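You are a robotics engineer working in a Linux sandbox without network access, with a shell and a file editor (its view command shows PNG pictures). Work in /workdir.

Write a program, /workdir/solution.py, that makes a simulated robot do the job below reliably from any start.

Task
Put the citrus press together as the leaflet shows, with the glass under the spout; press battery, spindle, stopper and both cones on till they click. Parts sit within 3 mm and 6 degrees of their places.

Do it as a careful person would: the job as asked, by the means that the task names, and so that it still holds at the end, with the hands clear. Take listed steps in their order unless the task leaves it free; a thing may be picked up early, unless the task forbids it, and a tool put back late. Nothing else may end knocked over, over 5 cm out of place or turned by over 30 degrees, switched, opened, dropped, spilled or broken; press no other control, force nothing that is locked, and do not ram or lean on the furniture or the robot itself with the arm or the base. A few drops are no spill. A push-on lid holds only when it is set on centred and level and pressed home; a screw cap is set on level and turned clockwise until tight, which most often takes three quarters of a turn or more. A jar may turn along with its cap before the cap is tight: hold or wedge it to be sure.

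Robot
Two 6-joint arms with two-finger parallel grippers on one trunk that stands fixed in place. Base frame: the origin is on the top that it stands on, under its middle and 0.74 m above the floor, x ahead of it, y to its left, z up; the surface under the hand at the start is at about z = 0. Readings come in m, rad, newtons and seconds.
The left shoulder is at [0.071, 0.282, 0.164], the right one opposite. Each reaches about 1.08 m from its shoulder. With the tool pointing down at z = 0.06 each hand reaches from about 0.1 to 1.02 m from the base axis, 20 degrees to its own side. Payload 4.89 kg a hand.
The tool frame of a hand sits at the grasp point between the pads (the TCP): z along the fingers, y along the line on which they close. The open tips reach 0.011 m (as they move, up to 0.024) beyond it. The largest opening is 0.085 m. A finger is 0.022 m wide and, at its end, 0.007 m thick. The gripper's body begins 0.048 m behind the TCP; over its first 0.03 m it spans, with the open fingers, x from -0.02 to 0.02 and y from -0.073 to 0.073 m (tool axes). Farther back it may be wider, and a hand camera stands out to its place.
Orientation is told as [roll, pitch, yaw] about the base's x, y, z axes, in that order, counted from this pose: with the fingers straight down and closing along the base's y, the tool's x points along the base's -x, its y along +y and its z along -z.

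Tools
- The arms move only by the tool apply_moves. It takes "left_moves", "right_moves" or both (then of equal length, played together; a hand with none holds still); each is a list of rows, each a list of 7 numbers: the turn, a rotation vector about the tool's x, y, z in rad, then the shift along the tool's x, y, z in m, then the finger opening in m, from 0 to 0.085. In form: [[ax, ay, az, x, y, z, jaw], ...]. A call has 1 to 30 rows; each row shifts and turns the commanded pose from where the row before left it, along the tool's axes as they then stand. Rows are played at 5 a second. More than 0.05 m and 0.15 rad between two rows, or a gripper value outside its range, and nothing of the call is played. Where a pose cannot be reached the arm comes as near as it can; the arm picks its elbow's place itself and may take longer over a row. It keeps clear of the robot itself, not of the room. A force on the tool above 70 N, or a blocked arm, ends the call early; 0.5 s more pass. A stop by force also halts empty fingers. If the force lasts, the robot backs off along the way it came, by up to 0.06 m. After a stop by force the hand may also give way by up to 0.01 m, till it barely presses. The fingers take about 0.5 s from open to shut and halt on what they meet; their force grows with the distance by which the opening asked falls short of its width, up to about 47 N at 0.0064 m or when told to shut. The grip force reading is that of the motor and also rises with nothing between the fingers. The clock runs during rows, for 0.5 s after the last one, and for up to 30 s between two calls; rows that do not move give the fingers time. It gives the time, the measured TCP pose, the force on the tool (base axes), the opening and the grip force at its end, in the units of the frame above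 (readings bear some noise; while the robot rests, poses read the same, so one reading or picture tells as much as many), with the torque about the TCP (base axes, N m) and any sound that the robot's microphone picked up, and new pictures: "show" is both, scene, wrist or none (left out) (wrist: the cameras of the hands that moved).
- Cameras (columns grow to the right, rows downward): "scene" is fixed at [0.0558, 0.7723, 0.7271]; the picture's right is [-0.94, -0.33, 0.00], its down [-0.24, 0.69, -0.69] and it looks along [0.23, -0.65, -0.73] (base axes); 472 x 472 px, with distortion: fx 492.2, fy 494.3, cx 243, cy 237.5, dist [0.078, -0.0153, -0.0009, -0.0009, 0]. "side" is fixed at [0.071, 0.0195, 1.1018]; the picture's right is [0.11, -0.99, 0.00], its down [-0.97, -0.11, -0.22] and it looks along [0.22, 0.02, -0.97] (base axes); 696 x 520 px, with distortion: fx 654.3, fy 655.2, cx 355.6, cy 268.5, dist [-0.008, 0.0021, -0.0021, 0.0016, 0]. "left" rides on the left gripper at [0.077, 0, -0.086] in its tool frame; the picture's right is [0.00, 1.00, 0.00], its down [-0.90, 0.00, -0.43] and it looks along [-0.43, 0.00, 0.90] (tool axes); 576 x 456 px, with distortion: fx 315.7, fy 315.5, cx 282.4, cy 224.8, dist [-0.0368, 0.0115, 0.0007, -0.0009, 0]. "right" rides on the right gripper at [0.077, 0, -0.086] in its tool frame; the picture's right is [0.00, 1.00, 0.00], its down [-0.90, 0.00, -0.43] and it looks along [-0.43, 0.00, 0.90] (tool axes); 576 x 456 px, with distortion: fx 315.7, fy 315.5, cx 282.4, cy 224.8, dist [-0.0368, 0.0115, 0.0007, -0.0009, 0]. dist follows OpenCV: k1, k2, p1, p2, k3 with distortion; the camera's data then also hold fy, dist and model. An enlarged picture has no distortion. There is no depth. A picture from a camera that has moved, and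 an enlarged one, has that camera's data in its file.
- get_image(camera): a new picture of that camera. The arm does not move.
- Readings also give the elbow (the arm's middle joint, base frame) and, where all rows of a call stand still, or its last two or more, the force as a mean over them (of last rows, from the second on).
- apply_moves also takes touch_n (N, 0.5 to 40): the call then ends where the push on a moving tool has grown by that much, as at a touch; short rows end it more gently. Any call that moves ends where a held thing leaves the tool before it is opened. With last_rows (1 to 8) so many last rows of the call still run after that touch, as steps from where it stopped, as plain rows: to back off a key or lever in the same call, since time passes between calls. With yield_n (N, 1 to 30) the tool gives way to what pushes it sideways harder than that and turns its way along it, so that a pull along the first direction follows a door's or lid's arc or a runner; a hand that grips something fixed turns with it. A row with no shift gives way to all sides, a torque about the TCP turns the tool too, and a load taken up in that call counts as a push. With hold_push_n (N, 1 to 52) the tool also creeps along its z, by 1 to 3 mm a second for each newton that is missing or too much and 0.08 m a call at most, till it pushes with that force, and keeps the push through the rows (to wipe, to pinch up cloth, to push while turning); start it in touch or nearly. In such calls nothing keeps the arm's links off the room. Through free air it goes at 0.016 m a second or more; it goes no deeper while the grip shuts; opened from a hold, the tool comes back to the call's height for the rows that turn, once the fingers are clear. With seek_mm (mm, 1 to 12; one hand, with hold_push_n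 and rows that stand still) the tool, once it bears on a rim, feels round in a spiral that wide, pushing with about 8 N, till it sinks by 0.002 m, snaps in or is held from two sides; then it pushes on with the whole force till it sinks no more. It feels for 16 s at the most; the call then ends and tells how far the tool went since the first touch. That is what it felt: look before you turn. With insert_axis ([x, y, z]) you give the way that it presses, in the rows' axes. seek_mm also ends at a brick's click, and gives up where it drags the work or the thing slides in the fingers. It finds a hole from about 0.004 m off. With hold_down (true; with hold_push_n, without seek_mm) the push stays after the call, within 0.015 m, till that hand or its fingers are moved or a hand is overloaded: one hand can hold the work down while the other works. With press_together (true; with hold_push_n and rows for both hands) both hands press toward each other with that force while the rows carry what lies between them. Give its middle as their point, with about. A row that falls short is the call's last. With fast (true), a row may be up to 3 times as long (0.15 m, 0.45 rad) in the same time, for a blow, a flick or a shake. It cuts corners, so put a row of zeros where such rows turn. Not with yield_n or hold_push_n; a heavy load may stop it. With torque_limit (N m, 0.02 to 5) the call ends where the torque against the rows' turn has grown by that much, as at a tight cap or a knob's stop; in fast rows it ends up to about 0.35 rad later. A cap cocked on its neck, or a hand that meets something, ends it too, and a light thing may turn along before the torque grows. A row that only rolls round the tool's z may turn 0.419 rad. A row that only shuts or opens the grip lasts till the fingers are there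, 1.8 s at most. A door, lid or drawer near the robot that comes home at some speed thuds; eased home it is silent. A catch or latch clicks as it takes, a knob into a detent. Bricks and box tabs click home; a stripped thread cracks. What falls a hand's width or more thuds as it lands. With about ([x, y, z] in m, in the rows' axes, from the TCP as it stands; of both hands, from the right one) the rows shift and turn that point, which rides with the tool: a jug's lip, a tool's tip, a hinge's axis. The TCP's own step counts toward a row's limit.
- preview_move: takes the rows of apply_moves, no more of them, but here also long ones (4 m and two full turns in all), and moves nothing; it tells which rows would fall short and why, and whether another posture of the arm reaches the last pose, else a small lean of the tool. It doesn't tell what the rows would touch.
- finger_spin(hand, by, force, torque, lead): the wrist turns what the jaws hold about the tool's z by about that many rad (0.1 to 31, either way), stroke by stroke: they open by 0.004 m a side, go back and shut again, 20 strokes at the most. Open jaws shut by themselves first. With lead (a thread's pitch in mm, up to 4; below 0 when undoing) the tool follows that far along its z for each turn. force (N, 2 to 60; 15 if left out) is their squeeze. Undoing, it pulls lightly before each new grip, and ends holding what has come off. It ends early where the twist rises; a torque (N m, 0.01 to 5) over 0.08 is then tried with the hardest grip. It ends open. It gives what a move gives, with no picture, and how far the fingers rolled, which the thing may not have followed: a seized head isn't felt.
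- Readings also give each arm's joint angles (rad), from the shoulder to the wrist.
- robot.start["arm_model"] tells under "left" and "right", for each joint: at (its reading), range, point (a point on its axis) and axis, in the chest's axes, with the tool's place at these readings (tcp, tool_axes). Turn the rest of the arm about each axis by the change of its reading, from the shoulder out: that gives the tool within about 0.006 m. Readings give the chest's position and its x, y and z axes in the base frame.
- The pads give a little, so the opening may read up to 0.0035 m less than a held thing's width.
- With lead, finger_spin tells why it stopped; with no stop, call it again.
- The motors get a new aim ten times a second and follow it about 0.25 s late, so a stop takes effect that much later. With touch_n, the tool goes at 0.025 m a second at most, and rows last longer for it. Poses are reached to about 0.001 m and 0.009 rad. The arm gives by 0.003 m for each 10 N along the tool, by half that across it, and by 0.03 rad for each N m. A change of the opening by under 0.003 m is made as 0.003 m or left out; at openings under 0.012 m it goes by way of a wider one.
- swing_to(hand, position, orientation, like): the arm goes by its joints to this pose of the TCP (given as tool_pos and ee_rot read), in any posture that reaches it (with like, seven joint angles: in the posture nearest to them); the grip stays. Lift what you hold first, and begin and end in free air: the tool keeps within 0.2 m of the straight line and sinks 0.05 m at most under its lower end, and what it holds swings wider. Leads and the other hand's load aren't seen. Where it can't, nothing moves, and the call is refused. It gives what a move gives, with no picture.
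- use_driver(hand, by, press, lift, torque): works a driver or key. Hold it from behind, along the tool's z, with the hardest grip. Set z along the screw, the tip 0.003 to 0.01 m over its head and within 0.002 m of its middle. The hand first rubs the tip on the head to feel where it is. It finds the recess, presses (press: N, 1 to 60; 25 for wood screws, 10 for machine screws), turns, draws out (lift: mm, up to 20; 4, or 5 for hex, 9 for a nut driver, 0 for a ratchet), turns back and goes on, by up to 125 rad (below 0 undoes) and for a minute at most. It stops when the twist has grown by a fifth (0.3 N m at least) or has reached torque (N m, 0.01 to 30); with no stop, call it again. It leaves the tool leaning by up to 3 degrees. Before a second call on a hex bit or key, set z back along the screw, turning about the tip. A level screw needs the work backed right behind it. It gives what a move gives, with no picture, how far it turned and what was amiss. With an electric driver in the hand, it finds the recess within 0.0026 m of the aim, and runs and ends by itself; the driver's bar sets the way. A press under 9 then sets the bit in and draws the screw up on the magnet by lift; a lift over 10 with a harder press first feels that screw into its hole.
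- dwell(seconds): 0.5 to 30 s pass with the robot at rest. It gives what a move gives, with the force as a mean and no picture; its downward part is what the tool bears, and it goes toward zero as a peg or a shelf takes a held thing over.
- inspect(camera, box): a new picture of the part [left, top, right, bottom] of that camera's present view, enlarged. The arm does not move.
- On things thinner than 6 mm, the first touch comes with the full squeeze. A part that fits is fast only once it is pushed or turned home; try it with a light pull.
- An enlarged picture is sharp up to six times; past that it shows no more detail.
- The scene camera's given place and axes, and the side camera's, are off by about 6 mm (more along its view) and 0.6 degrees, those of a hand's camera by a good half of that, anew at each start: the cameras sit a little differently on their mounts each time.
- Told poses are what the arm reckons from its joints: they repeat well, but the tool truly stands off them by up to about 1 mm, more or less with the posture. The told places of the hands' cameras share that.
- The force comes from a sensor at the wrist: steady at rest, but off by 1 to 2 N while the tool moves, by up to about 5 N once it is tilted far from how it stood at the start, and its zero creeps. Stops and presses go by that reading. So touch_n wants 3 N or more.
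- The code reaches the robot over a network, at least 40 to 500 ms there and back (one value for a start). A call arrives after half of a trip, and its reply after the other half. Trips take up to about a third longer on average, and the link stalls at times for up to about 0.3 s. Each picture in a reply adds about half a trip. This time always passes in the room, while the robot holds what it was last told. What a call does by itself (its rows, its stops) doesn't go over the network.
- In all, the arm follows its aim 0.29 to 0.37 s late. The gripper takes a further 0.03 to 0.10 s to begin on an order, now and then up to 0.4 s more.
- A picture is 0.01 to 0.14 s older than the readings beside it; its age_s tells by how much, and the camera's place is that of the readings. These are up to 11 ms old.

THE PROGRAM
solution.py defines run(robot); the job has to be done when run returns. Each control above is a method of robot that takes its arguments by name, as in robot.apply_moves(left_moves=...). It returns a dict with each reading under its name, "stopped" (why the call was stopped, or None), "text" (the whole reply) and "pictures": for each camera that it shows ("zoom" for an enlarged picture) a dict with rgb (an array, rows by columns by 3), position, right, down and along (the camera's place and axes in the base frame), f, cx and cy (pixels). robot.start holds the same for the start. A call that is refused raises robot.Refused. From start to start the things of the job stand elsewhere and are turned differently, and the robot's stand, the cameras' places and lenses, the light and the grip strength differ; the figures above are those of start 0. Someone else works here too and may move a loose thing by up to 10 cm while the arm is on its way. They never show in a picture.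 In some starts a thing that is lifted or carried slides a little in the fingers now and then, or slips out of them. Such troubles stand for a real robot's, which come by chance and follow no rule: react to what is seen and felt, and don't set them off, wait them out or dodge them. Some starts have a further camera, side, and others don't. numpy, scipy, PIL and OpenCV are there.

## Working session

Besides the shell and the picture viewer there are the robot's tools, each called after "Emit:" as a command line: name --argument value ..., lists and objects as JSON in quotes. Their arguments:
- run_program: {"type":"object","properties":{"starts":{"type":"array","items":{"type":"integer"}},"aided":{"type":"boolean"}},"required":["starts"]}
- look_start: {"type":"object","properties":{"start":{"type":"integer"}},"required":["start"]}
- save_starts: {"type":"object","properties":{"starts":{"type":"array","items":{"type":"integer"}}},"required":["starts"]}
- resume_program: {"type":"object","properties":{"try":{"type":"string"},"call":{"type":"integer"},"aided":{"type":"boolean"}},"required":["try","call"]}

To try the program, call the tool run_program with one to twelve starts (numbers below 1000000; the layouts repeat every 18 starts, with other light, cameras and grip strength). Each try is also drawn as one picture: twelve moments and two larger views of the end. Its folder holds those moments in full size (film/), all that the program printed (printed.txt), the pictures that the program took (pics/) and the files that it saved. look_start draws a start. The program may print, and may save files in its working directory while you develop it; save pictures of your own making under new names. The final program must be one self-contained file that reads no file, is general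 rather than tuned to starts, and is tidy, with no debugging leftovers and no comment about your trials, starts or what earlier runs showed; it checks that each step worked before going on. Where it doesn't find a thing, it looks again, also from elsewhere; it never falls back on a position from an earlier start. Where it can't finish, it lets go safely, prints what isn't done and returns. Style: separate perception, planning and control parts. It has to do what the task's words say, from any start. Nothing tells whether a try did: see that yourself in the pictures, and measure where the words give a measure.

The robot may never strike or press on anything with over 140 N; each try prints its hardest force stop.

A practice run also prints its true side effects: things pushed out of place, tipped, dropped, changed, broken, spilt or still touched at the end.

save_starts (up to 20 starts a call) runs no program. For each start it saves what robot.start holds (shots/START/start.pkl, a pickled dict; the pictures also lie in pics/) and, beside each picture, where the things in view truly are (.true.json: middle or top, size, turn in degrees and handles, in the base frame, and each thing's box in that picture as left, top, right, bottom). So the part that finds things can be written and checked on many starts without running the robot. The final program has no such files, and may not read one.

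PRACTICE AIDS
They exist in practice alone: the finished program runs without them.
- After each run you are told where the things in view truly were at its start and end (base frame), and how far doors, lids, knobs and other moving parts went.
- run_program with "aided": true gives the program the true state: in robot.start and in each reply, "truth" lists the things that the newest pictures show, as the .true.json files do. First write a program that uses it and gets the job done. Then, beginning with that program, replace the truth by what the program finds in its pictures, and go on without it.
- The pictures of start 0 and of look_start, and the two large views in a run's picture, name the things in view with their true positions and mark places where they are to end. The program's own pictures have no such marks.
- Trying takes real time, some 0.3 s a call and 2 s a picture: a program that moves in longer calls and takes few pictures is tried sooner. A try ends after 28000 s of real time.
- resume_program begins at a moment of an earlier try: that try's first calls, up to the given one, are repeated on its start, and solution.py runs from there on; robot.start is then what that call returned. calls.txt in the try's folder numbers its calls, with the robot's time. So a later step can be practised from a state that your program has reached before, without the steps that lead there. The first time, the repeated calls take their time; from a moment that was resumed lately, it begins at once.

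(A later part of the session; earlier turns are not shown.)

```bash
cd /workdir/dev; cat s1_geometry.py s2_parts.py
```

```text
import math
from dataclasses import dataclass, replace
from functools import cache, cached_property
from itertools import product

import cv2
import numpy as np
from scipy.optimize import least_squares
from scipy.spatial.transform import Rotation

# ======================================================================================
# Geometry: poses and solids
# ======================================================================================

MM = 0.001
X, Y, Z = np.eye(3)
DOWN = np.diag([-1.0, 1.0, -1.0])       # tool axes with the fingers straight down
HANDS = ("left", "right")


def rot(vector):
    return cv2.Rodrigues(np.asarray(vector, float))[0]


def rotvec(matrix):
    return Rotation.from_matrix(matrix).as_rotvec()


def unit(v):
    v = np.asarray(v, float)
    return v / np.maximum(np.linalg.norm(v, axis=-1, keepdims=True), 1e-12)


def wrap(angle):
    return (angle + np.pi) % (2 * np.pi) - np.pi


def frame(position=(0, 0, 0), axes=np.eye(3)):
    pose = np.eye(4)
    pose[:3, :3], pose[:3, 3] = axes, position
    return pose


def inv(pose):
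    return frame(-pose[:3, :3].T @ pose[:3, 3], pose[:3, :3].T)


def apply(pose, points):
    return np.asarray(points, float) @ pose[:3, :3].T + pose[:3, 3]


def shifted(pose, offset):
    return frame(pose[:3, 3] + offset, pose[:3, :3])


def turned(pose, vector, about):
    """The pose after a turn by a rotation vector about a point, both in the outer frame."""
    turn = rot(vector)
    return frame(about + turn @ (pose[:3, 3] - about), turn @ pose[:3, :3])


def angle_between(a, b):
    return math.atan2(np.linalg.norm(np.cross(a, b)), np.dot(a, b))


def turn_between(a, b):
    """The shortest rotation vector that takes direction a to direction b."""
    axis = np.cross(a, b)
    if np.linalg.norm(axis) < 1e-9:
        axis = np.cross(a, X if abs(a[0]) < 0.9 else Y)
    return unit(axis) * angle_between(a, b)


def heading(vector):
    return math.atan2(vector[1], vector[0])


def gap(a, b):
    """Distance and angle between two poses."""
    return np.linalg.norm(a[:3, 3] - b[:3, 3]), np.linalg.norm(rotvec(a[:3, :3].T @ b[:3, :3]))


def between(a, b, share):
    turn = rot(share * rotvec(b[:3, :3] @ a[:3, :3].T))
    return frame(a[:3, 3] + share * (b[:3, 3] - a[:3, 3]), turn @ a[:3, :3])


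def along_line(a, b, spacing):
    count = max(1, int(np.linalg.norm(b - a) / spacing))
    return a + np.outer((np.arange(count) + 0.5) / count, b - a)


def polygon_distance(points, corners):
    """Signed distance of 2D points from a closed polygon, below zero inside."""
    sides = np.roll(corners, -1, 0) - corners
    rel = points[:, None] - corners
    share = np.clip((rel * sides).sum(2) / np.maximum((sides ** 2).sum(1), 1e-12), 0, 1)
    distance = np.sqrt(((rel - share[..., None] * sides) ** 2).sum(2).min(1))
    straddles = (rel[..., 1] < 0) != (rel[..., 1] < sides[:, 1])
    beside = (rel[..., 0] * sides[:, 1] - rel[..., 1] * sides[:, 0]) * sides[:, 1] < 0
    return np.where((straddles & beside).sum(1) % 2 == 1, -distance, distance)


class Lathe:
    """A solid of revolution about z.

    profile: its (radius, height) corners in mm, counter-clockwise. creases: the corners that
    show as a line even where they aren't on the silhouette. notch: half the angle of a gap at +x.
    """

    def __init__(self, profile, creases=(), centre=(0, 0), notch=0.0):
        self.profile = np.array(profile, float) * MM
        self.creases, self.notch = creases, notch
        self.centre = np.array([*centre, 0.0]) * MM
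        self.sides = np.roll(self.profile, -1, 0) - self.profile
        self.normals = unit(self.sides[:, ::-1] * [1, -1])

    def outline(self, eye, spacing):
        """Points on the edges seen from eye: places, tangents and outward normals."""
        eye = eye - self.centre
        reach, bearing = math.hypot(eye[0], eye[1]), heading(eye)
        pieces = []
        for k, (r, z) in enumerate(self.profile):
            if r <= 0:
                continue
            count = max(8, int(2 * np.pi * r / spacing))
            angles = (np.arange(count) + 0.5) * 2 * np.pi / count
            before, after = self.normals[k - 1], self.normals[k]
            ray = np.stack([reach * np.cos(angles - bearing) - r, np.full(count, eye[2] - z)], 1)
            convex = before[0] * after[1] - before[1] * after[0] > 0
            silhouette = ((ray @ before > 0) != (ray @ after > 0)) & convex
            keep = silhouette | ((k in self.creases) & (ray @ before > 0) & (ray @ after > 0))
            out = np.stack([np.cos(angles), np.sin(angles), np.zeros(count)], 1)[keep]
            middle = unit(before + after)
            pieces.append((r * out + z * Z, out[:, [1, 0, 2]] * [-1, 1, 0], middle[0] * out + middle[1] * Z))
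        for (r, z), side, (nr, nz) in zip(self.profile, self.sides, self.normals):
            if nr < 1e-3 or np.linalg.norm(side) < spacing / 2:
                continue
            cosine = (nr * r - nz * (eye[2] - z)) / (nr * reach + 1e-12)
            for sign in (1, -1) if abs(cosine) < 1 else ():
                angle = bearing + sign * math.acos(cosine)
                out = np.array([math.cos(angle), math.sin(angle), 0])
                start, step = r * out + z * Z, side[0] * out + side[1] * Z
                places = along_line(start, start + step, spacing)
                ones = np.ones((len(places), 1))
                pieces.append((places, ones * unit(step), ones * (nr * out + nz * Z)))
        places, tangents, normals = (np.concatenate(a) for a in zip(*pieces))
        keep = np.abs(np.arctan2(places[:, 1], places[:, 0])) >= self.notch
        return places[keep] + self.centre, tangents[keep], normals[keep]

    def hides(self, points, eye):
        start, ray = (points - self.centre)[:, None], (eye - points)[:, None]
        (r0, z0), (nr, nz) = self.profile.T, self.normals.T
        flat = np.abs(nr) < 1e-6
        p, q = nr * r0 - nz * (start[..., 2] - z0), -nz * ray[..., 2]
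        a = nr ** 2 * (ray[..., :2] ** 2).sum(2) - q * q
        b = nr ** 2 * (ray[..., :2] * start[..., :2]).sum(2) - p * q
        c = nr ** 2 * (start[..., :2] ** 2).sum(2) - p * p
        disc = np.where(flat, 0.0, b * b - a * c)
        root, hidden = np.sqrt(np.maximum(disc, 0)), np.zeros(len(points), bool)
        for sign in (1, -1):
            t = (sign * root - b) / np.where(np.abs(a) < 1e-14, 1e-14, a)
            hit = start + t[..., None] * ray
            dr, dz = np.hypot(hit[..., 0], hit[..., 1]) - r0, hit[..., 2] - z0
            share = (dr * self.sides[:, 0] + dz * self.sides[:, 1]) / (self.sides ** 2).sum(1)
            on_side = (disc >= 0) & (share >= 0) & (share <= 1) & (np.abs(dr * nr + dz * nz) < 1e-5)
            hidden |= (on_side & (t > 0) & (t < 1)).any(1)
        return hidden

    def distance(self, points):
        rel = points - self.centre
        return polygon_distance(np.stack([np.hypot(rel[:, 0], rel[:, 1]), rel[:, 2]], 1), self.profile)

    def corners(self):
        angles = np.linspace(0, 2 * np.pi, 24, endpoint=False)
        out = np.stack([np.cos(angles), np.sin(angles), 0 * angles], 1)
        return np.concatenate([r * out + z * Z for r, z in self.profile if r > 0]) + self.centre


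class Prism:
    """A convex upright prism: corners in mm, counter-clockwise, between two heights.

    rounding: the radius of its edges, by which its silhouette draws in.
    """

    def __init__(self, corners, bottom, top, creases=True, rounding=0.0):
        self.plan, self.bottom, self.top = np.array(corners, float) * MM, bottom * MM, top * MM
        self.creases, self.rounding = creases, rounding * MM
        sides = np.roll(self.plan, -1, 0) - self.plan
        walls = unit(np.c_[sides[:, 1], -sides[:, 0], np.zeros(len(sides))])
        self.normals = np.r_[walls, [Z, -Z]]
        self.offsets = np.r_[(walls[:, :2] * self.plan).sum(1), self.top, -self.bottom]

    def outline(self, eye, spacing):
        count, pieces = len(self.plan), []
        facing = self.normals @ eye > self.offsets
        for k in range(count):
            a, b = self.plan[k], self.plan[(k + 1) % count]
            for start, end, other in (((*a, self.top), (*b, self.top), count),
                                      ((*a, self.bottom), (*b, self.bottom), count + 1),
                                      ((*a, self.bottom), (*a, self.top), (k - 1) % count)):
                if facing[k] != facing[other] or (self.creases and facing[k]):
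                    start, end = np.array(start), np.array(end)
                    places = along_line(start, end, spacing)
                    ones = np.ones((len(places), 1))
                    pieces.append((places, ones * unit(end - start), ones * (self.normals[k] + self.normals[other])))
        places, tangents, corners = (np.concatenate(a) for a in zip(*pieces))
        outward = unit(np.cross(tangents, places - eye))
        outward *= np.sign((outward * corners).sum(1, keepdims=True))
        return places + self.rounding * (outward - corners), tangents, unit(corners)

    def hides(self, points, eye):
        rate = (eye - points) @ self.normals.T
        t = (self.offsets - self.rounding / 3 - points @ self.normals.T) / np.where(np.abs(rate) < 1e-12, 1e-12, rate)
        enter, leave = np.where(rate < 0, t, 0).max(1), np.where(rate >= 0, t, 1).min(1)
        return np.maximum(enter, 0) < np.minimum(leave, 1)

    def distance(self, points):
        beyond = points @ self.normals.T - self.offsets
        side, end = beyond[:, :-2].max(1), beyond[:, -2:].max(1)
        return np.hypot(np.maximum(side, 0), np.maximum(end, 0)) + np.minimum(np.maximum(side, end), 0)

    def corners(self):
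        rim = np.concatenate([np.linspace(a, b, 3, endpoint=False)
                              for a, b in zip(self.plan, np.roll(self.plan, -1, 0))])
        return np.concatenate([np.c_[rim, np.full(len(rim), z)] for z in (self.bottom, self.top)])


class Lines:
    """Straight edges, each from one point to another (mm), that always show and hide nothing."""

    def __init__(self, *ends):
        self.ends = np.array(ends, float) * MM

    def outline(self, eye, spacing):
        runs = [along_line(a, b, spacing) for a, b in self.ends]
        tangents = np.repeat(unit(self.ends[:, 1] - self.ends[:, 0]), [len(run) for run in runs], 0)
        return np.concatenate(runs), tangents, 0 * tangents

    def hides(self, points, eye):
        return np.zeros(len(points), bool)

    def corners(self):
        return self.ends.reshape(-1, 3)


def box(xs, ys, zs, **more):
    return Prism([(xs[0], ys[0]), (xs[1], ys[0]), (xs[1], ys[1]), (xs[0], ys[1])], *zs, **more)


def cylinder(radius, bottom, top, **more):
    return Lathe([(0, bottom), (radius, bottom), (radius, top), (0, top)], **more)


class Shape:
    """A union of solids in a frame of its own.

    tints: the colours of its first solids. clear: the solids that hide nothing. flutes: how far
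    its true outline wavers about theirs (mm).
    """

    def __init__(self, *solids, tints=(), clear=(), flutes=0.0):
        self.solids, self.tints, self.flutes = solids, tints, flutes * MM
        self.opaque = [solid for k, solid in enumerate(solids) if k not in clear]
        self.points = np.concatenate([s.corners() for s in solids])
        self.low, self.high = self.points.min(0), self.points.max(0)
        self.middle = (self.low + self.high) / 2
        self.radius = np.linalg.norm(self.points - self.middle, axis=1).max()

    def outline(self, eye, spacing):
        """Points on the visible edges: places, tangents, outward normals and the solid of each."""
        pieces = [solid.outline(eye, spacing) for solid in self.solids]
        owners = np.repeat(np.arange(len(pieces)), [len(piece[0]) for piece in pieces])
        places, tangents, normals = (np.concatenate(a) for a in zip(*pieces))
        keep = ~self.hides(places + 0.2 * MM * normals, eye)
        return places[keep], tangents[keep], normals[keep], owners[keep]

    def hides(self, points, eye):
        hidden = np.zeros(len(points), bool)
        for solid in self.opaque:
            hidden |= solid.hides(points, eye)
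        return hidden

    def distance(self, points):
        return np.min([s.distance(points) for s in self.solids], 0)


def clearances(points, room, obstacles, most=0.03):
    """For each point, how much more than its room it has to the table and the obstacles, up to most."""
    slack = np.minimum(points[:, 2] - room, most)
    low, high = points.min(0) - room.max() - most, points.max(0) + room.max() + most
    for shape, pose in obstacles:
        middle = apply(pose, shape.middle)
        if np.linalg.norm(middle - np.clip(middle, low, high)) < shape.radius:
            local = apply(inv(pose), points)
            near = np.flatnonzero(np.maximum(shape.low - local, local - shape.high).max(1) < room + most)
            if len(near):
                slack[near] = np.minimum(slack[near], shape.distance(local[near]) - room[near])
    return slack


def hull(points):
    """The convex outline of points as seen from above."""
    return cv2.convexHull(np.float32(points[:, :2]))[:, 0]


# ======================================================================================
# The press and its parts (mm). Each part's frame has z up and its origin at the foot, as assembled.
# ======================================================================================

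BOARD_TOP = 8 * MM

FOOT = [(-95.5, -22), (-93.5, -31), (-86, -39), (-30, -65), (30, -65), (122, -41.5), (133, -34),
        (137.5, -22)]
FOOT += [(x, -y) for x, y in reversed(FOOT)]

BASE = Shape(
    Prism(FOOT, 0.5, 11.5, creases=False),
    cylinder(60.9, 11.5, 99.7, creases=(1,)),
    Lathe([(57, 99.7), (60.9, 99.7), (60.9, 105.4), (57, 105.4)], creases=(2, 3), notch=0.2),
    Lathe([(5.3, 99.7), (12.9, 99.7), (12.9, 105.4), (6.2, 105.4), (5.3, 104.5)], creases=(1, 4)),
    box((60, 69.8), (-9, 9), (93, 99.7)),
    box((-89.7, -86.2), (-24, 24), (11.5, 43.5), creases=False),
    box((-64.8, -61.3), (-24, 24), (11.5, 43.5), creases=False),
    box((-89.7, -61.3), (20.7, 24), (11.5, 43.5), creases=False),
    box((-89.7, -61.3), (-24, -20.7), (11.5, 43.5), creases=False),
    Lathe([(34.7, 11.5), (37, 11.5), (37, 14.7), (34.7, 14.7)], creases=(3,), centre=(100, 0)))

LEAFLET = Shape(Prism([(0, 0), (190, 0), (190, 262), (186, 265)], -210, 210), tints=("plain",))
LEAFLET_UPRIGHT = frame(axes=np.array([[1.0, 0, 0], [0, 0, -1], [0, 1, 0]]))
BOARD = Shape(box((-125, 125), (-145, 145), (0, 8), creases=False), tints=("plain",))
SOCKET = Shape(Lathe([(5.5, 0), (15, 0), (12.5, 13.5), (5.5, 13.5)], creases=(2, 3)))

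ANY_PITCH = tuple(range(-180, 180, 10))
LEANING = tuple(range(-48, 49, 8))
OVERTURNED = tuple(pitch for pitch in ANY_PITCH if abs(pitch) > 50)
SLANTING = tuple(sign * pitch for pitch in range(36, 61, 6) for sign in (1, -1))


@dataclass(frozen=True)
class Grip:
    """A place on a part that the pads can pinch (mm)."""
    width: float
    low: float                  # the pads bear on the part from this height ...
    high: float                 # ... to this one
    wall: float = 0.0           # radius of the wall that is pinched; 0 for a grip right across
    azimuths: tuple = ()        # closing directions in degrees; none where any will do
    pitches: tuple = LEANING    # angles of the fingers from the part's downward axis, in degrees
    asides: tuple = (0,)        # how far toward the part's top the pads are set off, to take it with their corners
    short: float = 0.0          # how far the fingers stay short of covering all of that
    squeeze: float = 10.0       # how far the opening asked falls short of the width
    plays: tuple = (15, 9, 5)   # how much wider the fingers may be on their way to it, the best first
    parting: float = 8.0        # how much wider they let go of it
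    cost: float = 0.0
    shell: Shape = None         # the part's true walls, where its shape leaves out a hollow that a finger enters

    @property
    def release(self):
        return (self.width + self.parting) * MM


@dataclass(frozen=True)
class Part:
    name: str
    shape: Shape
    seat: tuple                 # place of its origin in the base's frame (mm)
    grips: tuple
    onto: str = "base"          # the part that takes it
    rests: tuple = (0,)         # tilts of its axis at which it lies still, in degrees
    upsets: tuple = (180,)      # further ones, after a fall
    stopovers: tuple = (0,)     # those in which it may be put down to change the grasp
    topples: tuple = ()         # slants from which it falls back onto its foot when let go
    symmetry: int = 0           # how many turns about z look alike; 0 for a round part
    entry: float = 10.0         # how far above the end of its way in it first meets the press (mm)
    drop: tuple = ()            # where the fingers can't follow it home: it is let go so far aside and above (mm)
    clicks: bool = False
    shiny: bool = False         # from afar it shows by its highlight rather than by its outline
    turns_over: bool = False    # alike either way up

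    @property
    def height(self):
        return self.shape.points[:, 2].max()


PARTS = (
    Part("battery", Shape(box((-10, 10), (-20, 20), (0, 52), creases=False, rounding=2),
                          box((-10, 10), (-20, 20), (52, 64), creases=False, rounding=2), tints=("blue", "dark")),
         (-75.5, 0, 15),
         (Grip(40, 42, 64, azimuths=(90, 270), pitches=ANY_PITCH),
          Grip(40, 21, 43, azimuths=(90, 270), pitches=ANY_PITCH, cost=1),
          Grip(20, 42, 64, azimuths=(0, 180), pitches=ANY_PITCH, cost=1)),
         rests=(0, 90, 180), upsets=(78, 102), stopovers=(0, 90), symmetry=2, entry=29, clicks=True),
    Part("drip dish", Shape(Lathe([(0, 0), (32.2, 0), (32.9, 12.7), (30.1, 12.7), (30.1, 2.8), (0, 2.8)],
                                  creases=(2, 3, 4))),
         (100, 0, 12), (Grip(66, 3, 12.5), Grip(65, 0, 8, pitches=OVERTURNED, asides=(0, -5, -9), cost=4)),
         topples=(62, 74), entry=3),
    Part("glass", Shape(Lathe([(0, 0), (26, 0), (27.8, 71.6), (25, 71.6), (23, 6), (0, 6)], creases=(2, 3)),
                        cylinder(23, 5.9, 6), clear=(0, 1)),
         (100, 0, 15), (Grip(55, 48, 72, pitches=ANY_PITCH, squeeze=4),
                        Grip(54, 26, 50, pitches=ANY_PITCH, squeeze=4, cost=1)),
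         upsets=(88.5, 180), stopovers=(0, 88.5), entry=10),
    Part("spindle", Shape(Lathe([(0, 0), (3.8, 0), (4.9, 1.1), (4.9, 18), (8.9, 18), (8.9, 23), (5, 23),
                                 (5, 60.5), (3.5, 62), (0, 62)], creases=(1, 4, 5, 8))),
         (0, 0, 88), (Grip(10, 38, 60, pitches=ANY_PITCH), Grip(10, 26, 46, pitches=ANY_PITCH, cost=0.5),
                      Grip(10, 1, 16, pitches=ANY_PITCH, cost=2)),
         rests=(96,), upsets=(0, 78, 108), stopovers=(96,), entry=18, clicks=True, shiny=True),
    Part("seal ring", Shape(Lathe([(14.5, 0), (18, 0), (19, 1), (19, 7.7), (17.9, 8.8), (14.5, 8.8)],
                                  creases=(5,)), tints=("red",)),
         (0, 0, 100), (Grip(7, 0.8, 8, wall=15.5, pitches=SLANTING, asides=(13,), short=2.3,
                            plays=(14, 9), parting=6),),
         entry=36, drop=(7.2, 14), turns_over=True),
    Part("collector", Shape(
        Lathe([(20, 0), (55.8, 0), (55.8, 33.6), (52.9, 33.6), (52.9, 3), (22.9, 3), (22.9, 10.8),
               (14.1, 17.4), (10.9, 17.4), (10.9, 16), (20, 9)], creases=(2, 3, 6, 8)),
        box((55, 72), (-8, 8), (0.3, 9.6)),
        Lathe([(4.9, 0), (8.9, 0), (8.9, 13), (4.9, 13)], creases=(2, 3), centre=(80, 0))),
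         (0, 0, 100),
         (Grip(3.5, 15, 34, wall=54.4, plays=(17, 11), parting=9.5),
          Grip(3.5, 15, 34, wall=54.4, azimuths=tuple(range(30, 360, 30)), pitches=(0, 30, -30, 50, -50),
               asides=(0, 8, 14), plays=(17, 11), parting=9.5, cost=4),
          Grip(38, 0, 9, wall=36.8, azimuths=(45, 90, 135), pitches=(130, -130, 140, -140), asides=(-8, -12), cost=4)),
         upsets=(90, 180), topples=(58, 68), symmetry=1, entry=6),
    Part("stopper", Shape(Lathe([(0, 0), (3.4, 0), (4.4, 1), (4.4, 11.2), (9.9, 11.2), (9.9, 22), (8.6, 23.4),
                                 (0, 23.4)]), tints=("red",)),
         (80, 0, 103), (Grip(20, 12, 22, pitches=ANY_PITCH),), "collector",
         rests=(0, 180), upsets=(64, 90), stopovers=(0, 90), entry=10, clicks=True),
    Part("sieve", Shape(Lathe([(12, 0), (49, 0), (50, 1), (50, 14), (57.7, 14), (57.7, 27), (54.9, 27),
                               (54.9, 17), (47, 17), (47, 3), (12, 3)], creases=(5, 6, 7, 8, 10))),
         (0, 0, 120),
         (Grip(3.5, 19, 27, wall=56.3, plays=(17, 11), parting=9.5),
          Grip(39, 0, 8, wall=30.5, pitches=(130, -130, 140, -140), asides=(-10, -13), plays=(9, 6), cost=4)),
         "collector", topples=(66, 76), entry=14),
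    Part("small cone", Shape(Lathe([(0, 0), (25.9, 0), (25.9, 2.3), (21, 2.3), (20.7, 12), (16.5, 22.4),
                                    (10.3, 30), (2, 37), (0, 37)], creases=(2,)), tints=("yellow",), flutes=0.5),
         (0, 0, 126),
         (Grip(42, 4, 14), Grip(52, -2, 4.5, pitches=OVERTURNED, cost=4)),
         upsets=(116, 128, 138), topples=(25, 45), entry=24, clicks=True),
    Part("large cone", Shape(Lathe([(0, 0), (28.8, 0), (28.2, 8.2), (26.7, 17.7), (21.8, 27.2), (14, 38.5), (2, 48),
                                    (0, 48)]), tints=("orange",), flutes=0.8),
         (0, 0, 129), (Grip(57, 2.5, 12), Grip(57, 2.5, 12, pitches=OVERTURNED, cost=4)),
         upsets=(99, 117, 125), topples=(25, 45), entry=34, clicks=True),
    Part("dust cover", Shape(Lathe([(0, 0), (54.1, 0), (53.1, 25.4), (43, 36), (31.2, 46), (0, 46)]),
                             Lathe([(0, 45.7), (9, 45.7), (10, 59.5), (7.5, 62), (0, 62)], creases=(2,)), clear=(0,)),
         (0, 0, 137),
         (Grip(20, 49, 60),
          Grip(3, 0, 12, wall=53, pitches=OVERTURNED, asides=(0, -8, -13), plays=(17, 11), parting=14, cost=4,
               shell=Shape(Lathe([(51.9, 0), (54.1, 0), (53.1, 25.4), (31.2, 46), (31.2, 43), (51, 24)])))),
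         "sieve", upsets=(146, 180), topples=(48, 55), entry=10),
)
PART = {part.name: part for part in PARTS}


def seat_pose(part, base):
    return base @ frame(np.array(part.seat) * MM)


# ======================================================================================
# The robot's build
# ======================================================================================

JAW_MAX = 0.085
PEDESTALS = Shape(*(cylinder(66, 0, 200, centre=(71, y)) for y in (282, -282)))
CAMERA_MOUNT = frame((0.077, 0, -0.086), np.array([[0, -0.902, -0.431], [1, 0, 0], [0, -0.431, 0.902]])
                     / [1, math.hypot(0.902, 0.431), math.hypot(0.902, 0.431)])
PAD_EDGES = Shape(Lines(*[[(x, side * y, z) for x, y, z in ends] for side in (1, -1) for ends in (
    ((11, 43.9, -25.4), (11, 43.9, 7)), ((11, 49.1, -25.4), (11, 49.1, 7)), ((11, 44.6, -26.4), (11, 48.4, -26.4)),
    ((-10.8, 42.55, -25.4), (-10.8, 42.55, 7)), ((-6, 42.55, 10.85), (6, 42.55, 10.85)))]))     # with the jaws open


def tip_reach(opening):
    """How far the fingertips stand beyond the TCP; they swing back as they open."""
    link = 0.06
    return 0.024 - link + math.sqrt(link ** 2 - (opening / 2 - 0.005) ** 2)


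def finger_shape(opening):
    """The fingers as solids in the tool frame, for telling what they hide."""
    half, tip = opening / 2 / MM, tip_reach(opening) / MM
    solids = []
    for s in (1, -1):
        solids.append(box((-12, 12), sorted((s * (half - 0.3), s * (half + 9.5))), (tip - 40, tip + 1)))
        solids.append(box((-21, 21), sorted((s * (half + 1), s * (half + 33))), (tip - 75, tip - 33)))
    return Shape(*solids, box((-38, 38), (-40, 40), (-120, -62)))


@cache
def hand_spheres(opening):
    """The gripper and its camera as spheres in the tool frame: x, y, z, radius, margin to keep."""
    half, tip = opening / 2, tip_reach(opening)
    spheres = []
    for s in (1, -1):
        for x, back in product((-0.0105, -0.005, 0, 0.005, 0.0105), (0.0005, 0.006, 0.013, 0.022, 0.032)):
            spheres += [(x, s * (half + out), tip - back, 0.0005, 0.0008) for out in (0.0005, 0.0061)]
        for x, (out, back) in product((-0.007, 0, 0.007), ((0.009, 0.004), (0.0113, 0.01), (0.0118, 0.019),
                                                           (0.012, 0.028))):
            spheres.append((x, s * (half + out), tip - back, 0.0005, 0.0005))
        for x in (-0.007, 0.007):
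            spheres += [(x, s * (half + 0.008), tip - 0.038, 0.007, 0.0015),
                        (x, s * (half + 0.017), tip - 0.046, 0.007, 0.002),
                        (x, s * (half + 0.025), tip - 0.054, 0.008, 0.002),
                        (x, s * (half / 2 + 0.043), -0.064, 0.012, 0.003), (x, s * 0.052, -0.083, 0.016, 0.003)]
        for x in (-0.012, 0, 0.012):
            spheres += [(x, s * (half + 0.007), tip - 0.046, 0.008, 0.002),
                        (x, s * (half / 2 + 0.01), -0.058, 0.008, 0.002)]
        spheres += [(x, s * 0.018, -0.083, 0.02, 0.003) for x in (-0.014, 0.014)]
        spheres += [(-0.044, s * 0.009, z, 0.009, 0.004) for z in (-0.09, -0.102, -0.114)]      # a box on its back
    spheres += [(0, 0, -0.108, 0.04, 0.004), (0, 0, -0.135, 0.042, 0.005), (0.05, 0, -0.11, 0.015, 0.006),
                (0.081, 0, -0.095, 0.027, 0.008)]
    return np.array(spheres)


class Chain:
    """Kinematics of one arm, with the elbow up and the wrist as it stands at the start."""

    UPPER, FORE, OFFSET, WRIST, TOOL = 0.425, 0.392, 0.134, 0.1, 0.242

    def __init__(self, hand, start):
        model = start["arm_model"][hand]
        self.side = 1 if hand == "right" else -1
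        self.shoulder = np.array(start["chest position"]) + model["point"][0]
        self.low, self.high = np.delete(np.array(model["range"]), 2, 0).T + [[0.05], [-0.05]]
        self.low[2], self.low[4], self.high[4] = 0.3, 0.3, np.pi - 0.3      # off the singular postures

    def joints_at(self, qs):
        """Sideways axis, elbow, three wrist points and tool poses for rows of joint angles."""
        qs = np.atleast_2d(qs)
        azimuth = self.side * qs[:, :1]
        ahead = np.cos(azimuth) * X + np.sin(azimuth) * Y
        aside = self.side * (np.cos(azimuth) * Y - np.sin(azimuth) * X)

        def leaning(angle):
            return np.sin(angle)[:, None] * ahead + np.cos(angle)[:, None] * Z

        elbow = self.shoulder + self.UPPER * leaning(qs[:, 1])
        first = elbow + self.FORE * leaning(qs[:, 1] + qs[:, 2])
        second = first + self.OFFSET * aside
        lean = qs[:, 1] + qs[:, 2] - qs[:, 3] + np.pi / 2
        link = leaning(lean)
        third = second + self.WRIST * link
        tz = np.cos(qs[:, 4:5]) * aside + np.sin(qs[:, 4:5]) * leaning(lean + np.pi / 2)
        tx = -np.cos(qs[:, 5:]) * link - self.side * np.sin(qs[:, 5:]) * np.cross(tz, link)
        tools = np.tile(np.eye(4), (len(qs), 1, 1))
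        tools[:, :3] = np.stack([tx, np.cross(tz, tx), tz, third + self.TOOL * tz], 2)
        return aside, elbow, first, second, third, tools

    def forward(self, qs):
        return self.joints_at(qs)[-1]

    def inverse(self, poses):
        """Joint angles for tool poses; rows of NaN where there are none."""
        poses = np.reshape(poses, (-1, 4, 4))
        tx, tz = poses[:, :3, 0], poses[:, :3, 2]
        third = poses[:, :3, 3] - self.TOOL * tz - self.shoulder
        reach = np.hypot(third[:, 0], third[:, 1])
        azimuth = (np.arctan2(third[:, 1], third[:, 0])
                   - self.side * np.arcsin(np.minimum(self.OFFSET / reach, 1)))[:, None]
        ahead = np.cos(azimuth) * X + np.sin(azimuth) * Y
        aside = self.side * (np.cos(azimuth) * Y - np.sin(azimuth) * X)
        lean = np.arctan2((tz * ahead).sum(1), tz[:, 2]) - np.pi / 2
        link = np.sin(lean)[:, None] * ahead + np.cos(lean)[:, None] * Z
        second = third - self.WRIST * link
        out, up = (second * ahead).sum(1), second[:, 2]
        cosine = (out ** 2 + up ** 2 - self.UPPER ** 2 - self.FORE ** 2) / (2 * self.UPPER * self.FORE)
        bend = np.arccos(np.clip(cosine, -1, 1))
        lift = np.arctan2(out, up) - np.arctan2(self.FORE * np.sin(bend), self.UPPER + self.FORE * np.cos(bend))
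        qs = np.stack([self.side * azimuth[:, 0], lift, bend, wrap(lift + bend + np.pi / 2 - lean - 1.8) + 1.8,
                       np.arccos(np.clip((tz * aside).sum(1), -1, 1)),
                       self.side * np.arctan2(-(tx * np.cross(tz, link)).sum(1), -(tx * link).sum(1))], 1)
        qs[(reach < self.OFFSET + 0.03) | (qs < self.low).any(1) | (qs > self.high).any(1)] = np.nan
        return qs

    def link_spheres(self, qs):
        """Spheres round the links, from the pedestal out: centres, radii, and the link of each."""
        aside, elbow, first, second, third, tools = self.joints_at(qs)
        shoulder = self.shoulder + 0 * elbow
        link, tz = (third - second) / self.WRIST, tools[:, :3, 2]
        tubes = ((shoulder - 0.13 * Z, shoulder + 0.015 * Z, 0.072, 3, 0),
                 (shoulder + 0.08 * aside, shoulder + 0.16 * aside, 0.068, 2, 0),
                 (shoulder + 0.138 * aside, elbow + 0.138 * aside, 0.058, 9, 0),
                 (elbow, elbow + 0.16 * aside, 0.066, 4, 1),
                 (elbow + 0.007 * aside, first + 0.007 * aside, 0.047, 9, 1),
                 (first - 0.02 * aside, second, 0.047, 5, 2),
                 (second - 0.03 * link, third, 0.047, 4, 2),
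                 (third - 0.03 * tz, third + 0.08 * tz, 0.046, 4, 3))
        centres = np.concatenate([np.linspace(a, b, n, axis=1) for a, b, _, n, _ in tubes], 1)
        counts = [tube[3] for tube in tubes]
        return centres, np.repeat([t[2] for t in tubes], counts), np.repeat([t[4] for t in tubes], counts), tools
```

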